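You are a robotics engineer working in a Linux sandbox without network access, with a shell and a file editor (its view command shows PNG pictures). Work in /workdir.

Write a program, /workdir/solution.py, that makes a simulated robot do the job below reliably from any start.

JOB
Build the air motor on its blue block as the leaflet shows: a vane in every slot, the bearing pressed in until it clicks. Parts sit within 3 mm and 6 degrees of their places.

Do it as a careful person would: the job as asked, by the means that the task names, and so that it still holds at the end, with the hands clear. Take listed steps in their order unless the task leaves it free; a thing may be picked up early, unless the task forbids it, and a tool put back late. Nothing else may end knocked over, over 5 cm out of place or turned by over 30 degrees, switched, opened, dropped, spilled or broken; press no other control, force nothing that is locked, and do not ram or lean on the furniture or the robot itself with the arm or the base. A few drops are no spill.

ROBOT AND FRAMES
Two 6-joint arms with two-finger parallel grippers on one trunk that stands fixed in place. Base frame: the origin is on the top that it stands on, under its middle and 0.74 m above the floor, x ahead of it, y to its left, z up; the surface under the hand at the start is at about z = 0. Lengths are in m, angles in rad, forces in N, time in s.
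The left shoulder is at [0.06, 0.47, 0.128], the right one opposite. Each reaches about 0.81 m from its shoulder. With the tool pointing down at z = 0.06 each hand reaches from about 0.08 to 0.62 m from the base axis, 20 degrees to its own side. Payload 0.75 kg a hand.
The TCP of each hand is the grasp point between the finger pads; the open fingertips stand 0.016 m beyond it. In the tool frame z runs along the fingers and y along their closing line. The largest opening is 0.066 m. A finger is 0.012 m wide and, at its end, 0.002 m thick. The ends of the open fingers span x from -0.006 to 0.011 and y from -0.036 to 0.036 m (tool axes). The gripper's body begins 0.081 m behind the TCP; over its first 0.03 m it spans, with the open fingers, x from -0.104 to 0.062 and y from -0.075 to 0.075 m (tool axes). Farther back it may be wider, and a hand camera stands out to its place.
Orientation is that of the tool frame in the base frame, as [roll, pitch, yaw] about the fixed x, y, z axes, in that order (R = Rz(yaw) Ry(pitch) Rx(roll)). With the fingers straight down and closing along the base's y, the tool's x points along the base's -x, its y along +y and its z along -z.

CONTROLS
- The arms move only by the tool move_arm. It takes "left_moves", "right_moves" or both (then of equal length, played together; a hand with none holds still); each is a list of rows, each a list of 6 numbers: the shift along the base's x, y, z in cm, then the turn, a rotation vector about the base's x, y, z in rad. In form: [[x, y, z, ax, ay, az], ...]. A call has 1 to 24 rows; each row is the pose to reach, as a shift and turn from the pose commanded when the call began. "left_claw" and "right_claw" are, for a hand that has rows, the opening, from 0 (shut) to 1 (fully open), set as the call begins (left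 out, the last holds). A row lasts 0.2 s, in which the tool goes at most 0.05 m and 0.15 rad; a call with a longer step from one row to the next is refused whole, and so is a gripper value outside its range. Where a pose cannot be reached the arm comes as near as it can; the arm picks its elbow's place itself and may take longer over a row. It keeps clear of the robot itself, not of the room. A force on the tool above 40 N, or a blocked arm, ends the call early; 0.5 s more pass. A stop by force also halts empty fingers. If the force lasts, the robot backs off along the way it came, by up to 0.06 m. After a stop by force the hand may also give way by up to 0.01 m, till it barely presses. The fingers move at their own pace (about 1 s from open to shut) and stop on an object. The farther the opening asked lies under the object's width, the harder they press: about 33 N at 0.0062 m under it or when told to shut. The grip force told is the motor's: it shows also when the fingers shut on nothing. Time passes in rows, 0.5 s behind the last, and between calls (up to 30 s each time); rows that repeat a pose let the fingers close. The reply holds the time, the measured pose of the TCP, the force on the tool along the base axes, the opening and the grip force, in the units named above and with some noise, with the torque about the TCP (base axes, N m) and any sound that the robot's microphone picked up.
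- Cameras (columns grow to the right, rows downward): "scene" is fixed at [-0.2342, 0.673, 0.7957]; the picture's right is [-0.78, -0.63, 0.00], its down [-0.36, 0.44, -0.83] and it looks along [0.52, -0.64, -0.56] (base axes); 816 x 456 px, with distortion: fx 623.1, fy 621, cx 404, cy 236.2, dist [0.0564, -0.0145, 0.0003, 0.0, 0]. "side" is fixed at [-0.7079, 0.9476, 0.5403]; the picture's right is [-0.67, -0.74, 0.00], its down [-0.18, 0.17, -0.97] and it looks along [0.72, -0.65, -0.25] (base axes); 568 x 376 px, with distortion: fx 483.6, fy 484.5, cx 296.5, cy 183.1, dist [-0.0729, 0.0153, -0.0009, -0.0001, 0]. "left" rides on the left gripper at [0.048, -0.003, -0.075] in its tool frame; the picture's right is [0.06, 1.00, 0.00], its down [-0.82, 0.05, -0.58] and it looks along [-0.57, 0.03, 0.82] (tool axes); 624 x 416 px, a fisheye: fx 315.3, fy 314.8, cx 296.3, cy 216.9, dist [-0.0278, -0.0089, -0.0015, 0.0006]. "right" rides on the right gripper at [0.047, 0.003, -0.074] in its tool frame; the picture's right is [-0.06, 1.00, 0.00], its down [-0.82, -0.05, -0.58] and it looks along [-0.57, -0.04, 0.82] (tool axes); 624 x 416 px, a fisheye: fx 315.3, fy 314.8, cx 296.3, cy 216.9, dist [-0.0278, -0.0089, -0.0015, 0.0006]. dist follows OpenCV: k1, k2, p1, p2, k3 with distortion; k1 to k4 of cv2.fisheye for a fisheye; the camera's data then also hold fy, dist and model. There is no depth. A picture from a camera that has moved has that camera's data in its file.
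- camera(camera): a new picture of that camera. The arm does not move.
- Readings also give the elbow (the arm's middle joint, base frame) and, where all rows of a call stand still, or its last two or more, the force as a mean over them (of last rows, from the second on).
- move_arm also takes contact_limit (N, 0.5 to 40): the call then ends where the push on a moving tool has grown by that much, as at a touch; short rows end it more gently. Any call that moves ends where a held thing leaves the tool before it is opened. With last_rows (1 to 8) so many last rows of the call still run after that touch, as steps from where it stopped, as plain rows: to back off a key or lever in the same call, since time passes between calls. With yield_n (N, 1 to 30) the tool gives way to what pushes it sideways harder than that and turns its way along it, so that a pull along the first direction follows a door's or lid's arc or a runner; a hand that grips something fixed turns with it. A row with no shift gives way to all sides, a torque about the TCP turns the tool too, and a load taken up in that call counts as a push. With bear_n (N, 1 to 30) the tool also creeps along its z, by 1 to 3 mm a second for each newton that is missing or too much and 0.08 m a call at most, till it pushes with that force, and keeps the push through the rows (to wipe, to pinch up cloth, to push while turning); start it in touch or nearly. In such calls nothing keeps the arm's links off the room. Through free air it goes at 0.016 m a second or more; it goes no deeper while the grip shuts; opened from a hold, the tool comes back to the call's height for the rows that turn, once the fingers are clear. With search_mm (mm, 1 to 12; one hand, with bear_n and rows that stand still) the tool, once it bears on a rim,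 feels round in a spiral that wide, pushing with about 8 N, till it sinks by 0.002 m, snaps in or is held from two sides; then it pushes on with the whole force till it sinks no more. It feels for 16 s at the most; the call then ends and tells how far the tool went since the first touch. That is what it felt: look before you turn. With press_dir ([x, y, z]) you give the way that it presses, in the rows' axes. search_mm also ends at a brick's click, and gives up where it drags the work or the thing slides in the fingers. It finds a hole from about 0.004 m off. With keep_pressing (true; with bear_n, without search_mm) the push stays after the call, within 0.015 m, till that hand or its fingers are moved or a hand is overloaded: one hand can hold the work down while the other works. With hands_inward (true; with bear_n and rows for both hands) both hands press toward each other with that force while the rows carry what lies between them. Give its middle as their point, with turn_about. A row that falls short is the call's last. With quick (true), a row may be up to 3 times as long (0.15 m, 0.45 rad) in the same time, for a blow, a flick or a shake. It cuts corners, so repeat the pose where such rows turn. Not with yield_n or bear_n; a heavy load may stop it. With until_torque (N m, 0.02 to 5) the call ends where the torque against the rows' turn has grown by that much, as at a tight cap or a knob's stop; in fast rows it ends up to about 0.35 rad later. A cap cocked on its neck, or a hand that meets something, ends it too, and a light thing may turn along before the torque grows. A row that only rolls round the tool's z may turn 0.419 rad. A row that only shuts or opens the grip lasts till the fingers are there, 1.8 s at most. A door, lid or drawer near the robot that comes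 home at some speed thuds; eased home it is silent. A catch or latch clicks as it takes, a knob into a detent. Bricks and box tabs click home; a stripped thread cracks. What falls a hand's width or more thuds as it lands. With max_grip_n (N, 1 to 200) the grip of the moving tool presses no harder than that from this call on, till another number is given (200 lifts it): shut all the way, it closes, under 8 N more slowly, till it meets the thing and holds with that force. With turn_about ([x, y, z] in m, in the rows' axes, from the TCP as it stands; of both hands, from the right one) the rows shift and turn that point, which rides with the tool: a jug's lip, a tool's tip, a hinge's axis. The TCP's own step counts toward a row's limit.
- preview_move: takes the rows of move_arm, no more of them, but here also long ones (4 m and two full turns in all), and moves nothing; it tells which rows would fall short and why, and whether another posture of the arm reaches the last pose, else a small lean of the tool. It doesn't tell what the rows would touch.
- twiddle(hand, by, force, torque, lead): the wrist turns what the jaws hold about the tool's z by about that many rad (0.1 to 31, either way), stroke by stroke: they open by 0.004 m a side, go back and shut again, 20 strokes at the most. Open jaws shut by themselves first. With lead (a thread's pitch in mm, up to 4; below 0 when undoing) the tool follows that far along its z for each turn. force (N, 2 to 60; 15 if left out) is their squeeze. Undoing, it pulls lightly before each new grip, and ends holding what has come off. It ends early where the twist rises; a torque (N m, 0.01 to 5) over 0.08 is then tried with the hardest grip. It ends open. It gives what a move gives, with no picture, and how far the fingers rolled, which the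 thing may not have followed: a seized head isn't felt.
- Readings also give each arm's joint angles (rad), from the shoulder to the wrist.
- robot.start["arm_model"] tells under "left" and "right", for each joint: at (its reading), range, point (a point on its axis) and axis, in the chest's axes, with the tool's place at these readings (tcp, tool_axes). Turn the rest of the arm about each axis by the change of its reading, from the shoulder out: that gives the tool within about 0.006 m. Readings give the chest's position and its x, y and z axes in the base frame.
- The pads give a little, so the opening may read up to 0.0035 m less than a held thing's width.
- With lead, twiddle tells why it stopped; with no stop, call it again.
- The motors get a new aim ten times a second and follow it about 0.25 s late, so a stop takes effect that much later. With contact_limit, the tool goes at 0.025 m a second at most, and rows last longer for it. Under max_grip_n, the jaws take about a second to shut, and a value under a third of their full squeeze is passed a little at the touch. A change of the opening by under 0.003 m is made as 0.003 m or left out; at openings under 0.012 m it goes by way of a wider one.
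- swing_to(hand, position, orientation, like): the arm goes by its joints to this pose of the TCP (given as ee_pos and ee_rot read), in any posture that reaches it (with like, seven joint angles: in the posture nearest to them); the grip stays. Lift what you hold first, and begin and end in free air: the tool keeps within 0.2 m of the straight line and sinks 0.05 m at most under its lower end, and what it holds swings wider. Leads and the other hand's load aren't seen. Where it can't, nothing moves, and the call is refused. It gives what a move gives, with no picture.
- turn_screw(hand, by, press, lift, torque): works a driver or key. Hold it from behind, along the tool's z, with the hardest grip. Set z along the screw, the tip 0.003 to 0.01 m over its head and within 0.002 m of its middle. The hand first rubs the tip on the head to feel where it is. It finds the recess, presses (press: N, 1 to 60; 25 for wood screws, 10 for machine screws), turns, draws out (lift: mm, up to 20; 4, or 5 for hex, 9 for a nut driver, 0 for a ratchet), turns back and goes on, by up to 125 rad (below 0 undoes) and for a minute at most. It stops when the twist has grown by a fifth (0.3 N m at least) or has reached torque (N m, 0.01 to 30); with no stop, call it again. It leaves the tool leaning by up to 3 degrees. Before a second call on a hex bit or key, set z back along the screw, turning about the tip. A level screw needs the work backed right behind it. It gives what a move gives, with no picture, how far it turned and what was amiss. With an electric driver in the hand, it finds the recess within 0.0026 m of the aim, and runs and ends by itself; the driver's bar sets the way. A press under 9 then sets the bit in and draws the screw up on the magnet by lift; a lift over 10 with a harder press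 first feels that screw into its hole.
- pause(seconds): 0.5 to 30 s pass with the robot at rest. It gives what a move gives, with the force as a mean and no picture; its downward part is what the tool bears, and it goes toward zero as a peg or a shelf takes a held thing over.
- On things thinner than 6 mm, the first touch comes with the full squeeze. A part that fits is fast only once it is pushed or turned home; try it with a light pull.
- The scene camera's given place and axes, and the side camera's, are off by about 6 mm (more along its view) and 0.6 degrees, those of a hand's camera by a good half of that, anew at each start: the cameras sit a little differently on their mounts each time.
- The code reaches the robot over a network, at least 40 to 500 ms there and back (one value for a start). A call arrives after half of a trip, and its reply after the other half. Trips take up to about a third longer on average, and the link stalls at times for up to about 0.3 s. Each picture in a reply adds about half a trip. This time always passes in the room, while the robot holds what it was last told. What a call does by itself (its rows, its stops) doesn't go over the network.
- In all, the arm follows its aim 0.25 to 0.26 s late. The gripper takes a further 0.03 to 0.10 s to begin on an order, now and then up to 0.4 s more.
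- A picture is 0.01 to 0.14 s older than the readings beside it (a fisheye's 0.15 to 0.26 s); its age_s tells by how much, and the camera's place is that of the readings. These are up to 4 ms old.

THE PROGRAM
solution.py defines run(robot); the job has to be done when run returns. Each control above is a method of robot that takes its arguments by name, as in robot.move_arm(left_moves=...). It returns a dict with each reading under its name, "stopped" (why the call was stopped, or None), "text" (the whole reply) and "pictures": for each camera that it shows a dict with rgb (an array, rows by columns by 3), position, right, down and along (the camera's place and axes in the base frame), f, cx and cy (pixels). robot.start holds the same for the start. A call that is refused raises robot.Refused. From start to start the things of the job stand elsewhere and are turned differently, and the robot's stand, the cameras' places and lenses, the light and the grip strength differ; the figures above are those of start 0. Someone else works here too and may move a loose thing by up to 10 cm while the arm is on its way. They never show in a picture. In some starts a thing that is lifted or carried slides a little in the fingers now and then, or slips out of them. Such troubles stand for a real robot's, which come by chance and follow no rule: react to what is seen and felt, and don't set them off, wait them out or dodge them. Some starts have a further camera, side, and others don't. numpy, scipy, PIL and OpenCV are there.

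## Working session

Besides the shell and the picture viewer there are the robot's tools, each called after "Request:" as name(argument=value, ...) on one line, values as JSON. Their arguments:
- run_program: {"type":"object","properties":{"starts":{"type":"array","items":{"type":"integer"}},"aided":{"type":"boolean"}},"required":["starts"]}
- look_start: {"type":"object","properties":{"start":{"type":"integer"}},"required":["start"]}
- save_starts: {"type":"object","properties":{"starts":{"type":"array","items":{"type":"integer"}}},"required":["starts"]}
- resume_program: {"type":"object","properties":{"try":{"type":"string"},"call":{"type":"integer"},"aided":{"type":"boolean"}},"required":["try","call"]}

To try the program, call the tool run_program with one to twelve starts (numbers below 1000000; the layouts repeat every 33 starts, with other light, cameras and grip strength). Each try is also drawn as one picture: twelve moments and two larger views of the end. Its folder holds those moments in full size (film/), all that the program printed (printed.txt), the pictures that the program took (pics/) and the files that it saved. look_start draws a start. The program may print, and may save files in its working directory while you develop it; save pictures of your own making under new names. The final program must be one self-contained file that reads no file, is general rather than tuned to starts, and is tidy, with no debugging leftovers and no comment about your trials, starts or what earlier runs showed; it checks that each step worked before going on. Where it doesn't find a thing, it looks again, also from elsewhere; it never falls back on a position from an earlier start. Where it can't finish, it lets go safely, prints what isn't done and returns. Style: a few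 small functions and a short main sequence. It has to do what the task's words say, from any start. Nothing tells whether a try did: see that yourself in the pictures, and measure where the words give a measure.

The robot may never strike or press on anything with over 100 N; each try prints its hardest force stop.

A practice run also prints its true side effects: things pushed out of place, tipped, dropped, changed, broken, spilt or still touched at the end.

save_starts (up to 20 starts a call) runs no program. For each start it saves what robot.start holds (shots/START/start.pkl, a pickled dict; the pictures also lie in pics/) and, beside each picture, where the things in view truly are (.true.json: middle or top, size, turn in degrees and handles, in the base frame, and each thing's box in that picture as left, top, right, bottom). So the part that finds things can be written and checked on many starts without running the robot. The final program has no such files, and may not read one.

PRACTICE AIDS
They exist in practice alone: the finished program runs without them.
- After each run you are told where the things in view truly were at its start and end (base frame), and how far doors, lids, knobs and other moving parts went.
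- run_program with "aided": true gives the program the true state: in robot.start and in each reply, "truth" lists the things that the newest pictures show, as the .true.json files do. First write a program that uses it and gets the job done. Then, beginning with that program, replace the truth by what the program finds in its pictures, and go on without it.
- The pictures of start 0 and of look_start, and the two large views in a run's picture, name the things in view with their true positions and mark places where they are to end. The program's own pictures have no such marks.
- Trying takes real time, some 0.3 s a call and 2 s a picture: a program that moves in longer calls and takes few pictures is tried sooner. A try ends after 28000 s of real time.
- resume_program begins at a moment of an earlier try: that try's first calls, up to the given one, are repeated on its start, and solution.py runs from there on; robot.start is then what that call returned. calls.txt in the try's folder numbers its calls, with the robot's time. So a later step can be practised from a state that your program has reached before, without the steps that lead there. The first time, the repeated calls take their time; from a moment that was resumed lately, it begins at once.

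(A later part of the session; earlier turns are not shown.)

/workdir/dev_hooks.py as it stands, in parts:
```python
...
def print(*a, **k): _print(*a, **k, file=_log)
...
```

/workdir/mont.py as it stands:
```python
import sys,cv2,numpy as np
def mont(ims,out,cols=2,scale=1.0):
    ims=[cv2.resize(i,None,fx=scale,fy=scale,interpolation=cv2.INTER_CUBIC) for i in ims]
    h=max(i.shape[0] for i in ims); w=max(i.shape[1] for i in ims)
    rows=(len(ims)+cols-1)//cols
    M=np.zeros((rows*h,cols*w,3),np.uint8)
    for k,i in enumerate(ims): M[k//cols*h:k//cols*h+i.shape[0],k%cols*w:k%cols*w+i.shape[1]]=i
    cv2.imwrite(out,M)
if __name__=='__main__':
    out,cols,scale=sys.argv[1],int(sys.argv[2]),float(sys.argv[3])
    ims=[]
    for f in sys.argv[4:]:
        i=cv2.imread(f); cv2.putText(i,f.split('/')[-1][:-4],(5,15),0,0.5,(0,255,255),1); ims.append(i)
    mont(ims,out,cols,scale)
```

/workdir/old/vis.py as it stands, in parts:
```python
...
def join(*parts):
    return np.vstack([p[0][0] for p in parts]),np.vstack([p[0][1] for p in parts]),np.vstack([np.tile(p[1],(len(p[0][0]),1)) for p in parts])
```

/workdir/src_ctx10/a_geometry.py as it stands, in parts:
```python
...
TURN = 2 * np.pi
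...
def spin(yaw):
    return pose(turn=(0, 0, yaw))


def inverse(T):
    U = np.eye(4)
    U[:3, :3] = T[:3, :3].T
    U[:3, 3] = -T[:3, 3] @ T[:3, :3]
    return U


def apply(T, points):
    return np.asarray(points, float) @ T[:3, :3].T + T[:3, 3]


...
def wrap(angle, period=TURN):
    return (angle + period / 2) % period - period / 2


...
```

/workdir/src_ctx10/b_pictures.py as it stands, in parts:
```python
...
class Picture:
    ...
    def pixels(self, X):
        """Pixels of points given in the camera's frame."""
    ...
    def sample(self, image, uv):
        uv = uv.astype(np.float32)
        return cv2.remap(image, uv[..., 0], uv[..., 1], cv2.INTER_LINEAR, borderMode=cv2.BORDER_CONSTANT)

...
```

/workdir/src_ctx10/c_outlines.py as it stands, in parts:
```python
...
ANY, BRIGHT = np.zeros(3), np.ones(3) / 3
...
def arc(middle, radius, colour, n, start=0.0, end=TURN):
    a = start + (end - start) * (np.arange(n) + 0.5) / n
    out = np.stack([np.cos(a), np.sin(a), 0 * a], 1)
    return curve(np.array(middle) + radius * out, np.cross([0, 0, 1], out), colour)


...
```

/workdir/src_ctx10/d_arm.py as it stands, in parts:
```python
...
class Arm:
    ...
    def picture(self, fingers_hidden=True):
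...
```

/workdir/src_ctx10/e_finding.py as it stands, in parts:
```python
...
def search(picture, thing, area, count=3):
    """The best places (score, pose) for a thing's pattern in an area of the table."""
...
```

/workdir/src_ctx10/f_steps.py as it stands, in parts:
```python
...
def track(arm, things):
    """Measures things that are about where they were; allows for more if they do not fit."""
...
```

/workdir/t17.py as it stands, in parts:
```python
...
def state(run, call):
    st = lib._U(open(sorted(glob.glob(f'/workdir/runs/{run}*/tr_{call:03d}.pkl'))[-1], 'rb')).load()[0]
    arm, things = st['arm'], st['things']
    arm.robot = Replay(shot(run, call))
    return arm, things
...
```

```bash
cd /workdir && sed -n 291,560p src/f_steps.py; cat build.sh from.sh sm.sh lg.sh
```

```text
def fetch(bench, part, seats):
    try:
        arm, grip = plan(bench, part, seats)
    except OutOfReach:
        if part.base not in bench.movable:
            raise
        draw_out(bench, part.base)
        arm, grip = plan(bench, part, seats)
    pick(arm, part, grip)


def install(bench, part, parent, homes, stops, tolerance):
    """Moves a part to the handiest of its homes on the parent; returns the arm and the grip that still hold it."""
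    locate(bench, bench.block if part.held else part.base)
    seats = [up(max(stops[-1], 0) * MM) @ parent.pose @ home for home in homes]
    if not part.held:
        fetch(bench, part, seats)
    arm, obstacles = part.parent, bench.obstacles()
    home = homes[np.argmin([seat_strain(arm, part, seat, inverse(part.at), obstacles) for seat in seats])]
    insert(arm, part, parent, home, stops, tolerance)
    grip = inverse(part.at)
    part.put(parent, home, LYING * [0.6, 0.6, 5, 1, 1, 1])
    return arm, grip


def confirm(arm, part, proud=0.002):
    """Lets go of a part and checks from two sides that it has stayed where it was set."""
    let_go(arm, part)
    home, part.at = part.at, part.at @ up(proud / 2)
    part.cov[2, 2] += min(proud, 0.003) ** 2
    if part not in arm.bench.stack:
        arm.bench.stack.append(part)
    track(arm, arm.bench.stack)
    arm.travel(side_views(arm, arm.pose, part)[0])
    track(arm, arm.bench.stack)
    print(' placed', part.name, miss(part.at, home) * 1e3, [(t.seen, t.fitting) for t in arm.bench.stack], in_motor())  #D
    if np.any(np.abs(miss(part.at, home)) > [0.0025, 0.0025, max(proud, 0.002), 0.09, 0.09]):
        raise Trouble(f'the {part.name} does not sit in its place')
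    if proud <= 0.002:
        part.at = up(home[2, 3] - part.at[2, 3]) @ part.at


def set_down(arm, part):
    """Puts a part on the freest spot of the table."""
    obstacles = arm.bench.obstacles()
    spots = [flat(x, y, yaw) for x in np.arange(0.12, 0.45, 0.04) for y in np.arange(-0.36, 0.37, 0.04) for yaw in ALL_ROUND[::4]]
    spot = min(spots, key=lambda at: strain(arm, at @ inverse(part.at), obstacles)
               + 0.5 / np.linalg.norm(obstacles[:, :2] - at[:2, 3], axis=1).min())
    arm.travel(up(0.02) @ spot @ inverse(part.at))
    arm.straight(up(-0.002) @ spot @ inverse(part.at), 0.002, contact_limit=5)
    part.put(None, spot, LYING)
    let_go(arm, part)


# ---------------------------------------------------------------- the rotor's slots

def turn_rotor(bench, angle):
    """Turns the rotor by its shaft through about the angle, to where the pin stands between two slots."""
    rotor = bench.rotor
    angle -= wrap(yaw_of(rotor.at) + angle, SIXTH)
    arm, grip = take_hold(bench, rotor, rotor.pose @ spin(angle))
    arm.learn(GENTLY)
    arm.follow([arm.readings_for(rotor.pose @ spin(turn) @ grip) for turn in np.linspace(0, angle, 9)])
    print(' turned', round(angle, 2), miss(arm.pose @ inverse(grip), rotor.pose @ spin(angle)) * 1e3, arm.reply[arm.side + '_ft_force'])  #D
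    rotor.put(bench.block, rotor.at @ spin(angle), LYING * [0.6, 0.6, 5, 1, 1, 4])
    let_go(arm, rotor)
    track(arm, bench.stack)
    print(' rotor yaw', round(np.degrees(wrap(yaw_of(rotor.at), SIXTH)), 1), in_motor())  #D


def vane_ends(arm):
    """View by view, how far from the rotor's axis the brown of a vane reaches in each slot; zero if there is none."""
    rotor, radii = arm.bench.rotor, np.arange(0.014, 0.026, 0.0004)
    for yaw in (None, 0.9, -0.9):
        if yaw is None or look_at(arm, apply(rotor.pose, [0, 0, 0.056]), 0.09, yaw):
            picture = track(arm, arm.bench.stack)
            lines = [apply(inverse(picture.eye) @ rotor.pose @ flat(0, 0, slot, 0.0545), np.outer(radii, [1, 0, 0])) for slot in SLOTS]
            brown = picture.sample(picture.rgb, picture.pixels(np.array(lines))) @ [1, -1.2, 0]
            print(' ends', np.max(radii * (brown > max(9, 0.5 * brown.max())), 1) * 1e3 - 5.5, brown.max().round(), in_motor()[-1])  #D
            yield np.max(radii * (brown > max(9, 0.5 * brown.max())), 1)


def bring_slot_round(bench, vane, homes):
    """Turns the rotor till one of the free homes is about as handy for the vane as any."""
    for _ in range(3):
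        seats = [up(0.032) @ bench.rotor.pose @ home for home in VANE_HOMES]
        costs = np.full(len(seats), np.inf)
        for cost, _, _, k in ways(bench, vane, seats):
            costs[k] = min(costs[k], cost)
        print(' slot costs', costs, homes)  #D
        if not costs[homes].min() > costs.min() + 2.5:
            return
        turn_rotor(bench, SIXTH * np.sign(min(wrap((np.argmin(costs) // 2 - np.array(homes) // 2) * SIXTH), key=abs)))


# ---------------------------------------------------------------- the steps of the leaflet

VANE_HOMES = [spin(slot) @ flat(0.0137, 0, half, 0.011) for slot in SLOTS for half in (0, np.pi)]


def set_pin(bench):
    """Starts the pin in its tight hole, as far as the grip on it allows; one that stands askew is taken anew."""
    pin, block = bench.pin, bench.block
    if pin.parent is block:
        arm, grip = take_hold(bench, pin, pin.pose)
    else:
        arm, grip = install(bench, pin, block, [PIN_HOME @ spin(yaw) for yaw in ALL_ROUND[::2]], (20, 12.4), (0.5, 0.5, 2.8, 20, 100))
    home = PIN_HOME @ spin(yaw_of(pin.at))
    height = push_home(arm, [block], lambda: block.pose @ home @ grip, 10)
    if height > 0.013:
        pin.put(arm, inverse(grip), SLIDING)
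        raise Trouble('the pin does not enter its hole')
    pin.put(block, up(max(height, 0)) @ home, STANDING)
    confirm(arm, pin, 0)


def set_cylinder(bench):
    top = (bench.pin.at[2, 3] + bench.pin.height - 0.031) / MM
    stops = (top + 5.5, top, top - 4.5, top - 10, 34, 26, 18, 9, 2, -3)
    arm, _ = install(bench, bench.cylinder, bench.block, [up(0.031)], stops, (0.4, 0.4, 2, 15, 10))
    bench.pin.put(bench.block, up(bench.pin.at[2, 3] - PIN_HOME[2, 3]) @ PIN_HOME, STANDING / 4)
    confirm(arm, bench.cylinder)


def press_pin(bench):
    """Pushes the pin to the bottom of its hole with the shut fingertips, now that the cylinder guides it."""
    pin = bench.pin
    pin.width, pin.hold, pin.opening = 0, pin.height + 0.004, 0
    locate(bench, bench.block)
    arm, grip = plan(bench, pin, [pin.pose])
    lowest = TIPS[:3, 3] + [np.clip(0.001 - 0.015 * grip[2, 0], -0.0045, 0.0045), 0, 0.004]
    grip = pose([0, 0, pin.height] - apply(grip, lowest)) @ grip
    reach_for(arm, pin, grip)
    height = push_home(arm, [bench.block, bench.cylinder], lambda: bench.block.pose @ PIN_HOME @ grip, 30)
    arm.rise(0.045)
    arm.grip(OPEN)
    print(' pressed pin', height, in_motor())  #D
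    if abs(height) > 0.0025:
        raise Trouble('the pin does not go home')
    pin.put(bench.block, PIN_HOME, STANDING / 4)


def set_rotor(bench):
    rotor = bench.rotor
    homes = [flat(0, 0, yaw, 0.0203) for yaw in (ALL_ROUND if rotor.lying or rotor.held else SLOTS)]
    arm, _ = install(bench, rotor, bench.block, homes, (60, 49, 40, 28, 16, 9, 2, -3), (1, 1, 6, 20, 20))
    confirm(arm, rotor)


def square_rotor(bench):
    """Turns the rotor so that the pin stands between two slots."""
    if abs(wrap(yaw_of(bench.rotor.at), SIXTH)) > 0.06:
        locate(bench, bench.block)
        turn_rotor(bench, 0)


def set_vane(bench):
    vane = next(vane for vane in bench.vanes if vane.parent is not bench.rotor)
    taken = [other.at for other in bench.vanes if other.parent is bench.rotor]
    free = [k for k, home in enumerate(VANE_HOMES) if all(np.linalg.norm((at - home)[:2, 3]) > 0.008 for at in taken)]
    if not vane.held:
        bring_slot_round(bench, vane, free)
    arm, _ = install(bench, vane, bench.rotor, [VANE_HOMES[k] for k in free], (49, 41, 32), (0.7, 0.45, 3, 20, 20))
    let_go(arm, vane)
    if not any(ends[round(bearing_of(vane.at[:3, 3]) / SIXTH)] for ends in vane_ends(arm)):
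        vane.put(None, None, LYING)
        raise Trouble('a vane has missed its slot')


def check_vanes(bench):
    """Looks for a vane in every slot; one that has crept far out is turned to where the wall pushes it back."""
    locate(bench, bench.block)
    views = np.array(list(vane_ends(bench.nearest(bench.block.pose[:3, 3]))))
    if not views.any(0).all():
        raise Trouble('a slot is empty')
    ends, yaw = np.where(views > 0, views, 1).min(0), yaw_of(bench.rotor.at)
    to_pin = wrap(np.pi / 2 - yaw - SLOTS[np.argmax(ends)])
    for _ in range(int(abs(to_pin) / SIXTH) if ends.max() > 0.0225 else 0):
        turn_rotor(bench, np.sign(to_pin) * SIXTH)
    square_rotor(bench)


def set_plate(bench):
    stops = (32, 23, 16, 11, 7, 3, -3)
    arm, _ = install(bench, bench.plate, bench.block, [up(0.0753)], stops, (0.7, 0.7, 2.5, 15, 10))
    confirm(arm, bench.plate)


def set_bearing(bench):
    homes = [flat(0, 0, yaw, 0.085) for yaw in ALL_ROUND[::2]]
    arm, _ = install(bench, bench.bearing, bench.block, homes, (22, 13, 7, 3), (0.6, 0.6, 3, 20, 100))
    confirm(arm, bench.bearing, 0.006)


def press_bearing(bench):
    """Presses the bearing down with the fingertips astride the shaft, harder each time, till it snaps in."""
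    rotor = bench.rotor
    rotor.hold, rotor.opening = 0.081, 0.019
    locate(bench, bench.block)
    arm, grip = plan(bench, rotor, [rotor.pose])
    reach_for(arm, rotor, grip)
    for force in (6, 12, 18, 24, 30):
        arm.send([arm.command] * 10, bear_n=force, press_dir=[0, 0, -1])
        print(' press', force, miss(arm.pose @ inverse(grip), rotor.pose) * 1e3, arm.reply[arm.side + '_ft_force'], arm.reply.get('heard'))  #D
        if re.search('snap|click', str(arm.reply.get('heard'))):
            return let_go(arm, rotor)
    raise Trouble('the bearing does not click')


# ---------------------------------------------------------------- the job

STEPS = (overview, get_bearings, find_parts, set_pin, set_cylinder, press_pin, set_rotor, square_rotor, *[set_vane] * 6,
         check_vanes, set_plate, set_bearing, press_bearing)


def back_off(bench):
    """After a mishap, lifts the hands clear; what has slipped out is to be sought below the hand."""
    for part in bench.carried:
        if not part.parent.holds(part):
            part.put(None, flat(*part.pose[:2, 3], 0), LYING)
    for arm in bench.arms:
        if not bench.carried:
            arm.grip(arm.opening + 0.012)
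        if arm.pose[2, 3] < 0.15:
            arm.mishaps.append(arm.joints)
            with suppress(Trouble):
                arm.rise(0.07)
        if not bench.carried:
            arm.grip(OPEN)


def attempt(bench, step):
    for tries_left in (3, 2, 1, 0):
        try:
            return step(bench)
        except Trouble as trouble:  #D
            print('TROUBLE', step.__name__, trouble); film(bench)  #D
            back_off(bench)  #D
            if not tries_left or DEV.get('fragile'): raise  #D
        except Trouble:
            back_off(bench)
            if not tries_left:
                raise


def run(robot):
    bench = Bench(robot)
    for done, step in enumerate(STEPS):
        try:
            attempt(bench, step)
        except Trouble as trouble:
            print(f'Stopped, as {trouble}. Not done:', ', '.join(step.__name__.replace('_', ' ') for step in STEPS[done:]))
            break
    for part in bench.carried:
        with suppress(Trouble):
            set_down(part.parent, part)
    for arm in bench.arms:
        arm.park()
#!/bin/bash
# build.sh [dev files...]: concatenates src/ (+ dev files) into solution.py; with no dev files, lines ending in #D are left out
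cd /workdir
if [ $# -eq 0 ]; then cat src/*.py | grep -v '#D$' > solution.py; else cat src/*.py "$@" > solution.py; fi
python -c "import ast;ast.parse(open('solution.py').read())"
#!/bin/bash
# from.sh RUN STEP [UNTIL]: dev build that resumes from checkpoint sSTEP of RUN ('' 0 = from the beginning)
cd /workdir; echo "FROM, UNTIL = ('$1', $2), ${3:-99}" > dev_from.py; ./build.sh dev_hooks.py dev_from.py
if [ -n "$1" ]; then ls -d runs/$1*; grep -h "CHECKPOINT s$2 " runs/$1*/log.txt | sed 's/.*CHECK/CHECK/'; fi
#!/bin/bash
# sm.sh RUN: one-screen summary of each start
cd /workdir; for d in runs/$1*; do echo -n "== ${d#runs/}: "; ./lg.sh ${d#runs/} 'xxxx' ${2:-220} | grep -E 'STEP|TROUBLE|AGAIN|MOVED|STOPPED|SOUND|END|ENOUGH|Error| wide|Stopped' | sed -E 's/STEP ([a-z]+_)?([a-z]{3}).*/\2/; s/^STOPPED.*held thing.*/SLIP/; s/^STOPPED.*/STOPPED/; s/.* wide.*/w/; s/Stopped.*/Stopped/; s/TROUBLE [a-z_]+ (the )?/!/; s/SOUND heard: //; s/ cam .* cpu [0-9]+//' | tr -d "'" | tr '\n' ';' ; echo; done
#!/bin/bash
# lg.sh RUN[_startN] [grep -v pattern] [width]: short log
f=$(ls -d /workdir/runs/$1* | tail -1)/log.txt
[ -d /workdir/runs/$1 ] && f=/workdir/runs/$1/log.txt
sed -E 's/(\[[0-9]+ c[0-9]+\])+(\[[0-9]+ c[0-9]+\])/\2/; s/ +/ /g; s/\[ /[/g; s/, /,/g; s/\. / /g; s/\.\]/]/g; s/ \]/]/g' $f | grep -Ev "${2:-^ down|^ width}" | cut -c1-${3:-190}
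```

```bash
cd /workdir && cat t17.py; echo ------; cat t31.py; echo -----; cat dev_hooks.py; echo ----; cat dry.py; cat lib.py
```

```text
from lib import *
import lib
def state(run, call):
    st = lib._U(open(sorted(glob.glob(f'/workdir/runs/{run}*/tr_{call:03d}.pkl'))[-1], 'rb')).load()[0]
    arm, things = st['arm'], st['things']
    arm.robot = Replay(shot(run, call))
    return arm, things
def top_view(picture, thing, z, half=32, res=0.1):
    xs = np.arange(-half, half, res) * MM
    P = np.stack(np.meshgrid(xs, -xs, z * MM), -1)[:, :, 0]
    return picture.sample(picture.rgb, picture.pixels(apply(inverse(picture.eye) @ thing.pose, P)))
if __name__ == '__main__':
    ims = []
    for run, call in (('046', 171), ('046', 166), ('045', 174), ('045', 180), ('045', 260), ('046', 308)):
        arm, things = state(run, call)
        picture = track(arm, things)
        cyl = arm.bench.cylinder
        im = np.clip(top_view(picture, cyl, 45) * 2, 0, 255)[..., ::-1].astype(np.uint8).copy()
        for (x, y), r in (((0, 0), 29), ((0, -2.95), 23.5), ((0, 24.7), 2.22)):
            for a in np.arange(0, TURN, 0.5 if r < 5 else 0.1):
                im[int(round((32 - y - r * np.sin(a)) * 10)), int(round((32 + x + r * np.cos(a)) * 10))] = (0, 255, 0)
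        ims.append(cv2.resize(im[10:210, 160:480], None, fx=2, fy=2, interpolation=cv2.INTER_NEAREST))
    mont(ims, 'v/a.png', 2, 1)
------
from t17 import *
import sys
R = {}
for d in sorted(glob.glob('runs/%s*' % sys.argv[1])):
    run = d[5:]
    for l in open(d + '/log.txt'):
        m = re.search(r'c(\d+)\] (lower|settle) ([a-z ]+) (-?[\d.]+)?', l)
        if not m or (m[4] and float(m[4]) < 0): continue
        arm, things = state(run, int(m[1]))
        if not things[-1].held: continue
        s0 = arm.slack
        try: track(arm, things)
        except Trouble: continue
        e = arm.joints + arm.slack - arm.aim
        J = np.array([(tool_at(arm.shoulder, arm.aim + d) - tool_at(arm.shoulder, arm.aim))[:3, 3] for d in 1e-4 * np.eye(6)]) / 1e-4
        R.setdefault((m[2], m[3]), []).append(np.append(np.linalg.norm(J[:, :2], axis=1) * e, np.linalg.norm((e @ J)[:2])) * 1e3)
        if run.endswith(sys.argv[2]) and m[3] == sys.argv[3]: print(m[1], m[2], m[4], np.round(e * 1e3, 1), arm.way, np.round((arm.lag - LAG) * 1e3), np.round((arm.slack - s0) * 1e3, 1))
for k, v in R.items(): print(k, len(v), np.sqrt(np.mean(np.square(v), 0)))
-----
# ---- dev hooks
import pickle, os, base64, zlib
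np.set_printoptions(precision=2, suppress=True, linewidth=200)
_adjust = adjust
DEV = dict(n=0, calls=0); LASTSCORE = []
def adjust(picture, things, frames, cov, reaches):
    x, P, counts = _adjust(picture, things, frames, cov, reaches)
    if DEV.get('quiet'): return x, P, counts
    im = cv2.resize(picture.rgb[..., ::-1].astype(np.uint8), None, fx=2, fy=2, interpolation=cv2.INTER_CUBIC)
    o = np.vstack(list(map(placed, frames(x), visible_outlines(things, frames(x)))))
    found, normal, seen, ok = picture.edges(o, 2.5)
    uv = picture.pixels(o[:, :3]); good = ok & (np.abs(np.sum((uv - found) * normal, 1)) < .9)
    for u, s, g in zip(uv, seen, good):
        if s: cv2.circle(im, tuple(int(v) for v in np.round((u + .5) * 2 - .5)), 1, (0, 255, 0) if g else (0, 0, 255), -1)
    DEV['n'] += 1
    cv2.putText(im, '%d c%d' % (DEV['n'], DEV['calls']), (330, 20), 0, .6, (0, 255, 255), 1)
    cv2.imwrite('ov%03d.jpg' % DEV['n'], im, [cv2.IMWRITE_JPEG_QUALITY, 85])
    print('[%d c%d]' % (DEV['n'], DEV['calls']), end='')
    return x, P, counts
class Counting:
    def __init__(s, robot): note_truth(robot.start.get('truth', [])); s.r = robot; s.start = robot.start; s.Refused = robot.Refused
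    def __getattr__(s, name):
        f = getattr(s.r, name)
        def call(*a, **k):
            DEV['calls'] += 1
            if DEV['calls'] > 1200 or DEV.get('troubles', 0) > 5: raise RuntimeError('enough')
            import time; t0 = time.time(); out = f(*a, **k); DEV[name] = DEV.get(name, 0) + time.time() - t0
            if out.get('stopped'): print('STOPPED', out['stopped'])
            if name == 'move_arm':
                side = 'left' if 'left_moves' in k else 'right'
                open('moves.txt', 'a').write(repr((DEV['calls'], side, len(k[side + '_moves']), out['time_s'], list(out[side + '_joint angles']), list(out[side + '_ft_force']), list(out[side + '_moment']), bool(out.get('stopped')))) + '\n')
            if 'truth' in out: note_truth(out['truth'])
            for l in out.get('text', '').split('\n'):
                if any(w in l.lower() for w in ('click', 'thud', 'sound', 'crack', 'heard')): print('SOUND', l[:200])
            return out
        return call
    def __reduce__(s): return (int, ())
def truth(robot, name):
    return [t for t in robot.start['truth'] if t['name'] == name]
def true_flat(t, z=0): return flat(t['centre'][0], t['centre'][1], np.radians(t['yaw']), z)
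class _P(pickle.Pickler):
    def persistent_id(s, o):
        if isinstance(o, Counting): return 'robot'
        if callable(o) and globals().get(getattr(o, '__name__', '')) is o: return 'g:' + o.__name__
class _U(pickle.Unpickler):
    def persistent_load(s, k): return s.robot if k == 'robot' else globals()[k[2:]]
def checkpoint(tag, state):
    _P(open('state_%s.pkl' % tag, 'wb')).dump((state, DEV['calls'])); print('CHECKPOINT', tag, 'call', DEV['calls'])
def restore(robot, run, tag):
    import glob
    u = _U(open(sorted(glob.glob('/workdir/runs/%s*/state_%s.pkl' % (run, tag)))[-1], 'rb')); u.robot = robot
    state, DEV['calls'] = u.load(); return state
_log = open('log.txt', 'w', buffering=1)
_print = print
def print(*a, **k): _print(*a, **k, file=_log)
def aided_bench(robot):
    b = Bench(robot)
    for t, name in ((b.block, 'motor bench block'), (b.cylinder, 'motor cylinder'), (b.rotor, 'motor rotor'), (b.plate, 'front end plate'), (b.bearing, 'ball bearing'), (b.holder, 'vane holder'), (b.leaflet, 'air motor leaflet'), (b.stand, 'dowel pin')):
        t.put(None, true_flat(truth(robot, name)[0]), LYING * [5, 5, 1, 1, 1, 2])
    b.stand.at = b.stand.at @ pose((-.038, 0, 0))
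    return b
def said(arm): return [l for l in arm.reply['text'].split('\n') if not l.startswith(('left', 'chest', 'right', 'time'))]
def tell(*names):
    return [(x['name'].split()[-1], [round(v * 1e3) for v in x['centre']], x['yaw'], x['tilt']) for x in DEV.get('truth', []) if any(x['name'].endswith(n) for n in names) and x['centre'][2] > 0.035]

_track, _best_guess = track, best_guess
def best_guess(arm, picture, things, guesses, least, reaches):
    DEV['quiet'] = True
    try: r = _best_guess(arm, picture, things, guesses, least, reaches)
    finally: DEV['quiet'] = False
    if r:
        keep = snapshot(*things)
        for t in things: t.cov = np.eye(6) * 1e-12
        arm.fit(picture, things, (2.5,)); recall(keep)
    return r
_look_around = look_around
def look_around(arm, picture, things):
    print(' wide', [(t.name, t.seen, t.fitting) for t in things], end=''); at = things[0].at
    DEV['quiet'] = True
    try: r = _look_around(arm, picture, things)
    finally: DEV['quiet'] = False
    keep = snapshot(*things)
    arm.fit(picture, things, (2.5,)); recall(keep)
    print(' ->', (things[0].at - at)[:3, 3] * 1e3, [(t.seen, t.fitting) for t in things])
    return r
def track(arm, things):
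    _P(open('tr_%03d.pkl' % (DEV['calls'] + 1), 'wb')).dump((dict(arm=arm, things=things), DEV['calls']))
    return _track(arm, things)

NAMES = dict(block='motor bench block', cylinder='motor cylinder', rotor='motor rotor', bearing='ball bearing', leaflet='air motor leaflet', pin='dowel pin', vane='rotor vane')
NAMES.update({'lying rotor': 'motor rotor', 'front plate': 'front end plate', 'vane holder': 'vane holder', 'pin stand': 'rotor holder'})
LAST = {}
def note_truth(T):
    DEV['truth'] = T
    for t in T:
        old = LAST.get(t['name'])
        if old and t['name'] != 'rotor vane' and max(old['centre'][2], t['centre'][2]) < .044 and abs(old['centre'][2] - t['centre'][2]) < .003 and np.linalg.norm(np.subtract(old['centre'], t['centre'])) > .008:
            print('MOVED', t['name'], old['centre'], old['yaw'], '->', t['centre'], t['yaw'], t['tilt'])
        LAST[t['name']] = t
def near_truth(thing, at):
    t = LAST.get(NAMES.get(thing.name))
    return round(1e3 * float(np.linalg.norm(at[:2, 3] - t['centre'][:2]))) if t else None
def off_truth(thing):
    t = LAST.get(NAMES.get(thing.name))
    return t and 'true-off %s %.0f' % (np.round(1e3 * (thing.pose[:2, 3] - t['centre'][:2])), np.degrees(wrap(yaw_of(thing.pose) - np.radians(t['yaw']))))
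def held_truth(part):
    c = apply(part.pose, [0, 0, part.height / 2]); T = [t for t in DEV.get('truth', []) if t['name'] == NAMES.get(part.name)]
    t = T and min(T, key=lambda t: np.linalg.norm(c - t['centre']))
    return t and 'true %s tilt %d' % (np.round(1e3 * (t['centre'] - c)), t['tilt'])
def in_motor():
    B = LAST.get('motor bench block')
    if not B: return [[]]
    rel = lambda t: apply(inverse(true_flat(B)), t['centre']) * 1e3
    inside = [t for t in DEV.get('truth', []) if t is not B and np.linalg.norm(rel(t)[:2]) < 35]
    return ['%s %s %d/%d' % (t['name'].split()[-1][:3], np.round(rel(t)).astype(int), np.degrees(wrap(np.radians(t['yaw'] - B['yaw']))), t['tilt']) for t in inside if t['name'] != 'rotor vane'] + [
        sorted((round(rel(t)[2]), round(float(np.hypot(*rel(t)[:2])), 1), t['tilt']) for t in inside if t['name'] == 'rotor vane')]
def small(views):
    import copy
    out = [(p, copy.copy(q)) for p, q in views]
    for _, q in out: q.rgb, q.mask = q.rgb.astype(np.uint8), q.mask.astype(np.uint8)
    return out
def film(bench):
    DEV['troubles'] = DEV.get('troubles', 0) + 1
    cv2.imwrite('trouble%d.jpg' % DEV['calls'], np.asarray(bench.robot.camera(camera='scene')['pictures']['scene']['rgb'])[..., ::-1])
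    print('  truth', [(t['name'].split()[-1], np.round(np.array(t['centre']) * 1e3).astype(int).tolist(), t['tilt']) for t in DEV.get('truth', [])])
def refresh(b):
    class R: start = pickle.load(open('/workdir/shots/0/start.pkl', 'rb'))
    fresh = Bench(R)
    for t, f in zip(b.things, fresh.things):
        for k, v in vars(f).items():
            if k not in ('parent', 'at', 'cov', 'fallen') and (k != 'mark' or t is not b.block): setattr(t, k, v)
    for a in b.arms: a.mishaps = getattr(a, "mishaps", [])
    return b
_attempt, _Bench, _run = attempt, Bench, run
def attempt(bench, step):
    DEV['step'] = DEV.get('step', -1) + 1
    if DEV['step'] < FROM[1] or DEV['step'] > UNTIL: return
    checkpoint('s%d' % DEV['step'], dict(bench=bench)); print('STEP', step.__name__)
    return _attempt(bench, step)
def run(robot):
    import time, traceback
    robot, t0 = Counting(robot), time.time()
    if FROM[0]:
        b = refresh(restore(robot, FROM[0], 's%d' % FROM[1])['bench'])
        globals()['Bench'] = lambda robot: globals().update(Bench=_Bench) or b
    try: _run(robot)
    except RuntimeError: print("ENOUGH")
    except Exception: print(traceback.format_exc())
    print('END', DEV['calls'], round(time.time() - t0), 'cam', round(DEV.get('camera', 0)), 'move', round(DEV.get('move_arm', 0)), 'cpu', round(time.process_time()), in_motor())
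----
"""dry.py N..: the whole job with an ideal robot and ideal sight; reports the least room to leaflet / pole / parts."""
import sys, time, traceback
from multiprocessing import Pool
import lib
from lib import *
class Ideal:
    Refused = ValueError
    def __init__(s, n):
        s.start = start(n); s.state = dict(s.start); s.rows = 0; s.calls = 0; s.worst = {}; s.step = ''
    def preview_move(s, **k):
        side = 'left' if 'left_moves' in k else 'right'; arm = [a for a in s.bench.arms if a.side == side][0]
        row = k[side + '_moves'][-1]; p = arm.command[:3, 3] + np.array(row[:3]) / 100
        return dict(text='fall short' if np.hypot(*(p - arm.shoulder)[:2]) < (0.15 if p[2] > 0.04 else 0.13) else '')
    def move_arm(s, **k):
        side = 'left' if 'left_moves' in k else 'right'; arm = [a for a in s.bench.arms if a.side == side][0]
        T0 = arm.command; s.state = dict(s.state); s.calls += 1; last = T0
        b = s.bench; groups = dict(leaflet=b.leaflet.points, pole=b.obstacles(*b.things))
        if s.travelling: groups['parts'] = np.vstack([t.points for t in b.things if t.known and not t.held and t is not b.leaflet])
        load = [apply(inverse(arm.pose), p.points) for p in b.carried if p.parent is arm]; load = [(p.min(0), p.max(0)) for p in load]
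        for row in k[side + '_moves']:
            T = pose(T0[:3, 3] + np.array(row[:3]) / 100); T[:3, :3] = pose(turn=row[3:])[:3, :3] @ T0[:3, :3]; s.rows += 1
            if np.linalg.norm((T - last)[:3, 3]) > 0.05 or np.linalg.norm(turn_of(T @ inverse(last))) > 0.15: s.worst['long'] = (0, s.step)
            last = T; q = joints_for(arm.shoulder, T)
            for name, pts in groups.items():
                if name == 'parts' and T[2, 3] < s.floor: continue
                hand = arm.hand_at(q, arm.errors); P = apply(inverse(hand), pts)
                elbow = apply(pose(arm.shoulder, (0, 0, q[0])) @ pose(turn=(0, q[1], 0)), UPPER_ARM); fore = apply(hand, [0, 0, -HAND]) - elbow
                along = np.clip((pts - elbow) @ fore / FOREARM ** 2, 0, 1)
                r = min(gap_to_hand(P, arm.opening, arm.opening, load), np.linalg.norm(elbow + along[:, None] * fore - pts, axis=1).min() - 0.04)
                if r < s.worst.get(name, (1,))[0]: s.worst[name] = (r, s.step + '/' + side[0] + '/z%d' % (T[2, 3] * 100))
        s.state[side + '_ee_pos'], s.state[side + '_ee_rot'] = T[:3, 3], Rotation.from_matrix(T[:3, :3]).as_euler('xyz')
        if side + '_claw' in k: s.state[side + '_gripper_width'] = k[side + '_claw'] * OPEN
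        s.state.update(stopped=None, heard='snap'); return s.state
def bench_for(n, robot):
    L = layout(n); b = Bench(robot); robot.bench = b
    for t, l in zip(b.things[:8], L.things): t.put(None, l.at, LYING)
    if n % 33 == 4: b.holder.put(None, flat(0.042, -0.184, np.radians(-91)), LYING)
    if not b.leaflet.known:
        scene = Picture(robot.start['pictures']['scene'])
        off = b.block.at[:3, 3] - search(scene, b.block, TABLE)[0][1][:3, 3]
        b.leaflet.put(None, pose(np.clip(off, -0.03, 0.03)) @ search(scene, b.leaflet, TABLE)[0][1], LYING)
    if L.rotor.truth['tilt'] > 45:
        b.rotor.fallen.put(None, L.rotor.at @ spin(-np.pi / 2), LYING); b.rotor.put(b.rotor.fallen, LAID, np.zeros(6))
    return b
def track(arm, things):
    for t in things: t.found = True
def calibrate(arm, block):
    n = sum(look_at(arm, apply(block.pose, [0, 0, 0.034]), *v) for v in lib.VIEWS)
    if n < 5: NOTES.append('cal%d' % n)
    return block.at
def survey(bench, things):
    views = [outlook(bench, np.array([x, y, 0]), 0) for x, y in OUTLOOKS]
    if not all(views): NOTES.append('views%d' % sum(map(len, views)))
    if things: raise Trouble('lost ' + things[0].name)
def push_home(arm, things, goal, most):
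    arm.straight(goal()); return 0.0
def vane_ends(arm):
    for yaw in (None, 0.9, -0.9):
        if yaw is None or look_at(arm, apply(arm.bench.rotor.pose, [0, 0, 0.056]), 0.09, yaw): yield np.full(6, 0.02)
_travel, _plan, _turn = Arm.travel, lib.plan, lib.turn_rotor
def travel(self, T):
    self.robot.travelling, self.robot.floor = True, T[2, 3] + 0.02
    try: _travel(self, T)
    finally: self.robot.travelling = False
def plan(bench, part, *a):
    arm, grip = _plan(bench, part, *a); NOTES.append('%s:%s%d' % (part.name[0], arm.side[0], round((np.pi - tilt_of(grip)) * 10))); return arm, grip
Arm.travel = travel; Arm.holds = lambda s, p: True
NOTES = []
vars(lib).update(track=track, calibrate=calibrate, survey=survey, push_home=push_home, vane_ends=vane_ends, plan=plan, spot=lambda *a: True, clear_view=lambda a: None,
                 check_held=lambda *a: None, measure_held=lambda arm, things, *a: track(arm, things), FRICTION=np.zeros(6), LAG=np.zeros(6))
def one(n):
    NOTES.clear(); t0 = time.time(); robot = Ideal(n); robot.travelling = False; b = bench_for(n, robot)
    try:
        for arm in b.arms: arm.park()
        for step in STEPS[1:]:
            robot.step = step.__name__; step(b)
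        for arm in b.arms: arm.park()
    except Trouble as e: NOTES.append('TROUBLE %s %s' % (robot.step, e))
    except Exception: NOTES.append(traceback.format_exc())
    return '%d rows %d cpu %d ' % (n, robot.rows, time.time() - t0) + ' '.join('%s %d %s' % (k[:4], v[0] * 1e3, v[1]) for k, v in robot.worst.items() if v[0] < 0.02) + ' | ' + ' '.join(NOTES)
if __name__ == '__main__':
    for l in Pool().imap(one, map(int, sys.argv[1:])): print(l, flush=True)
import glob,pickle,json
LASTSCORE=[]; exec(''.join(l for f in sorted(glob.glob('/workdir/src/*.py')) for l in open(f) if not l.rstrip().endswith('#D') or 'LASTSCORE' in l))
from mont import mont
from lay import things as true_things
np.set_printoptions(precision=2,suppress=True,linewidth=180)
def start(s): return pickle.load(open(f'/workdir/shots/{s}/start.pkl','rb'))
def draw(pic,uvs,scale=2,crop=None):
    im=cv2.resize(pic.rgb[...,::-1].astype(np.uint8),None,fx=scale,fy=scale,interpolation=cv2.INTER_CUBIC)
    for k,uv in enumerate(uvs):
        for u in uv:
            if np.all(np.abs(u)<5000): cv2.circle(im,tuple(int(x) for x in np.round((u+.5)*scale-.5)),1,[(0,255,0),(0,0,255),(0,255,255),(255,0,255)][k%4],-1)
    if crop is not None: im=im[int(crop[1]*scale):int(crop[3]*scale),int(crop[0]*scale):int(crop[2]*scale)]
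    return im
def tflat(t,z=0): return flat(t['centre'][0],t['centre'][1],np.radians(t['yaw']),z)
class _U(pickle.Unpickler):
    def persistent_load(s,k): return None if k=='robot' else globals()[k[2:]]
def load(run,tag):
    st=_U(open(sorted(glob.glob(f'/workdir/runs/{run}*/state_{tag}.pkl'))[-1],'rb')).load()[0]
    for p in [v[1] for v in st.get('views',[])]+st.get('pics',[])+([st['scene']] if 'scene' in st else []): p.rgb=p.rgb.astype(np.float32); p.mask=p.mask.astype(np.float32)
    return st
class Fake:
    def __init__(s,n): s.start=start(n)
def layout(n):
    """Bench with true places (things hidden in start pictures are taken from the same layout's other shots)."""
    b=Bench(Fake(n)); th=true_things(n)
    extra=json.load(open('/workdir/extra.json')) if glob.glob('/workdir/extra.json') else {}
    for t,name in ((b.block,'motor bench block'),(b.cylinder,'motor cylinder'),(b.rotor,'motor rotor'),(b.plate,'front end plate'),(b.bearing,'ball bearing'),(b.holder,'vane holder'),(b.leaflet,'air motor leaflet'),(b.stand,'dowel pin')):
        if name in th: t.put(None,tflat(th[name][0]),LYING); t.truth=th[name][0]
    if b.stand.at is not None:
        b.stand.at=b.stand.at@pose((-.038,0,0)); b.pin.put(b.stand,pose((.038,0,.005)),LYING)
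    if b.holder.at is not None:
        for k,v in enumerate(b.vanes): v.put(b.holder,flat(0.036*(k-2.5),0,np.pi/2,0.006),LYING)
    for t, v in ((b.pin, (4, 68, 27, 24)), (b.cylinder, (58, 45, 30, 66)), (b.rotor, (12, 83, 70, 34)), (b.plate, (57.5, 12, 6.5, 66)), (b.bearing, (28, 8, 6, 46)), *[(v, (3, 44, 36, 20)) for v in b.vanes]):
        t.width, t.height, t.hold, t.opening = np.array(v) * MM
    return b
def shot(run, call):
    """camera data of a call of a run"""
    import os
    run=sorted(glob.glob('/workdir/runs/'+run+'*'))[-1]
    calls=[int(l.split()[0]) for l in open(run+'/calls.txt') if l.split()[-1]=='camera']
    files=[f for f in sorted(glob.glob(run+'/pics/*.png')) if not os.path.basename(f).startswith('000')]
    f=files[calls[-len(files):].index(call)]
    d=json.load(open(f[:-4]+'.json')); d['rgb']=cv2.imread(f)[...,::-1]; return d
class Replay:
    def __init__(s,d): s.d=d
    def camera(s,camera): return dict(pictures={camera:s.d})
```

```bash
cd /workdir && for d in runs/05[678]*; do echo -n "${d#runs/}: "; ./lg.sh ${d#runs/} xxxx 200 | awk '/STEP set_cyl|STEP set_plate/{on=1; printf "%s ", $2} /STEP (press_pin|set_bearing)/{on=0} on && / held/{sub(/.*held/,""); sub(/true.*/,""); printf "%s;", $0}'; echo; done | cut -c1-260
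```

```text
056_start52: 
057_start0: 
058_start67: set_cylinder  130 94 [-0.08 0.06 0.25 2.99 -1.25] ;set_plate  104 87 [0 0.32 -0.47 19.34 8.62] ;
058_start73: set_cylinder  118 90 [0.05 -0.25 0.97 3.64 -1.38] ;
058_start80: set_cylinder  131 99 [-0.12 -0.14 -0.2 3.78 -5.09] ;set_plate  123 84 [-0.09 -0.11 -0.43 13.06 19.74] ;
058_start82: set_cylinder  113 90 [0.19 -0.09 -0.99 6.45 9.13] ;set_plate  120 81 [0.46 0.11 -0.36 1.52 746.52] ;
058_start83: set_cylinder  111 84 [-0.16 -0.06 0.68 14.93 10.76] ;set_plate  104 80 [0.1 -0.02 -0.44 29.47 -1.53] ;
058_start85: set_cylinder  117 85 [0.05 -0.16 -0.03 9.73 -14.12] ;
058_start87: set_cylinder  131 110 [-0.05 -0.26 0.02 2.63 -0.29] ;set_plate  122 97 [-0 0.04 -0.34 7.94 -1.68] ;
058_start89: set_cylinder  124 93 [0.17 -0.05 -0.16 5.68 -6.59] ;
058_start91: set_cylinder  116 84 [-0.08 -0.02 0.03 4.76 -0.51] ;set_plate  124 87 [-0.21 0.08 -0.14 7.98 -1747.94] ;
058_start92: set_cylinder  118 85 [0.13 -0.17 -0.38 6.64 -3.63] ;set_plate  122 97 [0.06 0.05 -0.16 3.17 -3.31] ;
058_start93: set_cylinder  132 107 [0.04 0.05 0.22 1.61 7.07] ;set_plate  120 79 [-0.07 -0.04 0.09 6.97 -1711.94] ;
058_start97: set_cylinder  124 100 [-0.01 -0.06 -0.07 5.04 -1.58] ;
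```

```bash
cd /workdir && cat > t40.py <<'E'
from t17 import *
def scores(picture, thing):
    middle, radius, step = thing.mark
    turns, rings = np.arange(0, TURN - 1e-6, step), np.vstack([arc(middle, radius * k, ANY, 12) for k in (0.4, 0.9, 1.5)])
    uv = picture.pixels(np.array([apply(inverse(picture.eye) @ thing.pose @ spin(turn), rings[:, :3]) for turn in turns]))
    colours = np.log(picture.sample(picture.rgb, uv) + 12)
    unlike = np.abs(colours - np.median(colours[:, 24:], 1, keepdims=True)).sum(-1)
    m = picture.sample(picture.mask, uv)
    return turns, unlike[:, :24].mean(1) - 2 * unlike[:, 24:].mean(1), m[:, :12].min(1), m.min(1)
for d in sorted(glob.glob('runs/058*')):
    run = d[5:]; out = []
    for l in open(d + '/log.txt'):
        m = re.search(r'c(\d+)\] (held|round) ', l)
        if not m: continue
        arm, things = state(run, int(m[1]))
        if not things[-1].mark or things[-1].name not in ('cylinder', 'front plate'): continue
        try: picture = track(arm, things)
        except Trouble: continue
        t, s, m1, m2 = scores(picture, things[-1])
        near = np.abs(wrap(t)) < 0.04; far = (np.abs(wrap(t)) > 0.15) & (m2 > .99)
        out.append('%s %s %.2f/%.2f m%d%d' % (things[-1].name[0], m[2], s[near].max(), s[far].max(), m1[0], m2[0]))
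    print(run, '; '.join(out))
E
OMP_NUM_THREADS=1 python t40.py
```

```text
058_start67 c round 3.08/-0.06 m11; c round 0.46/-0.05 m10; f round 3.78/-0.01 m11
058_start73 c round 2.82/-0.02 m11; c round 0.62/-0.08 m00
058_start80 c round 2.93/-0.02 m11; c round 0.60/-0.10 m10; f round 2.78/-0.01 m11
058_start82 c round 4.05/-0.09 m11; c round 0.75/-0.06 m00; f round 3.11/-0.01 m11
058_start83 c round 3.35/-0.05 m11; c round 0.48/-0.03 m11; f round 4.38/0.01 m11
058_start85 c round 1.01/0.00 m11
058_start87 c round 3.58/-0.01 m11; c round 0.68/-0.11 m00; f round 3.21/-0.02 m11
058_start89 c round 2.82/-0.03 m11
058_start91 c round 3.18/-0.04 m11; c round 0.19/-0.04 m11; f round 2.67/-0.00 m11
058_start92 c round 2.71/-0.05 m11; c round 0.75/-0.06 m11; f round 2.46/-0.01 m11
058_start93 c round 2.97/-0.00 m11; c round 0.06/-0.53 m00; f round 2.87/0.01 m11
058_start97 c round 2.46/-0.00 m11; c round 0.39/-0.39 m00
```

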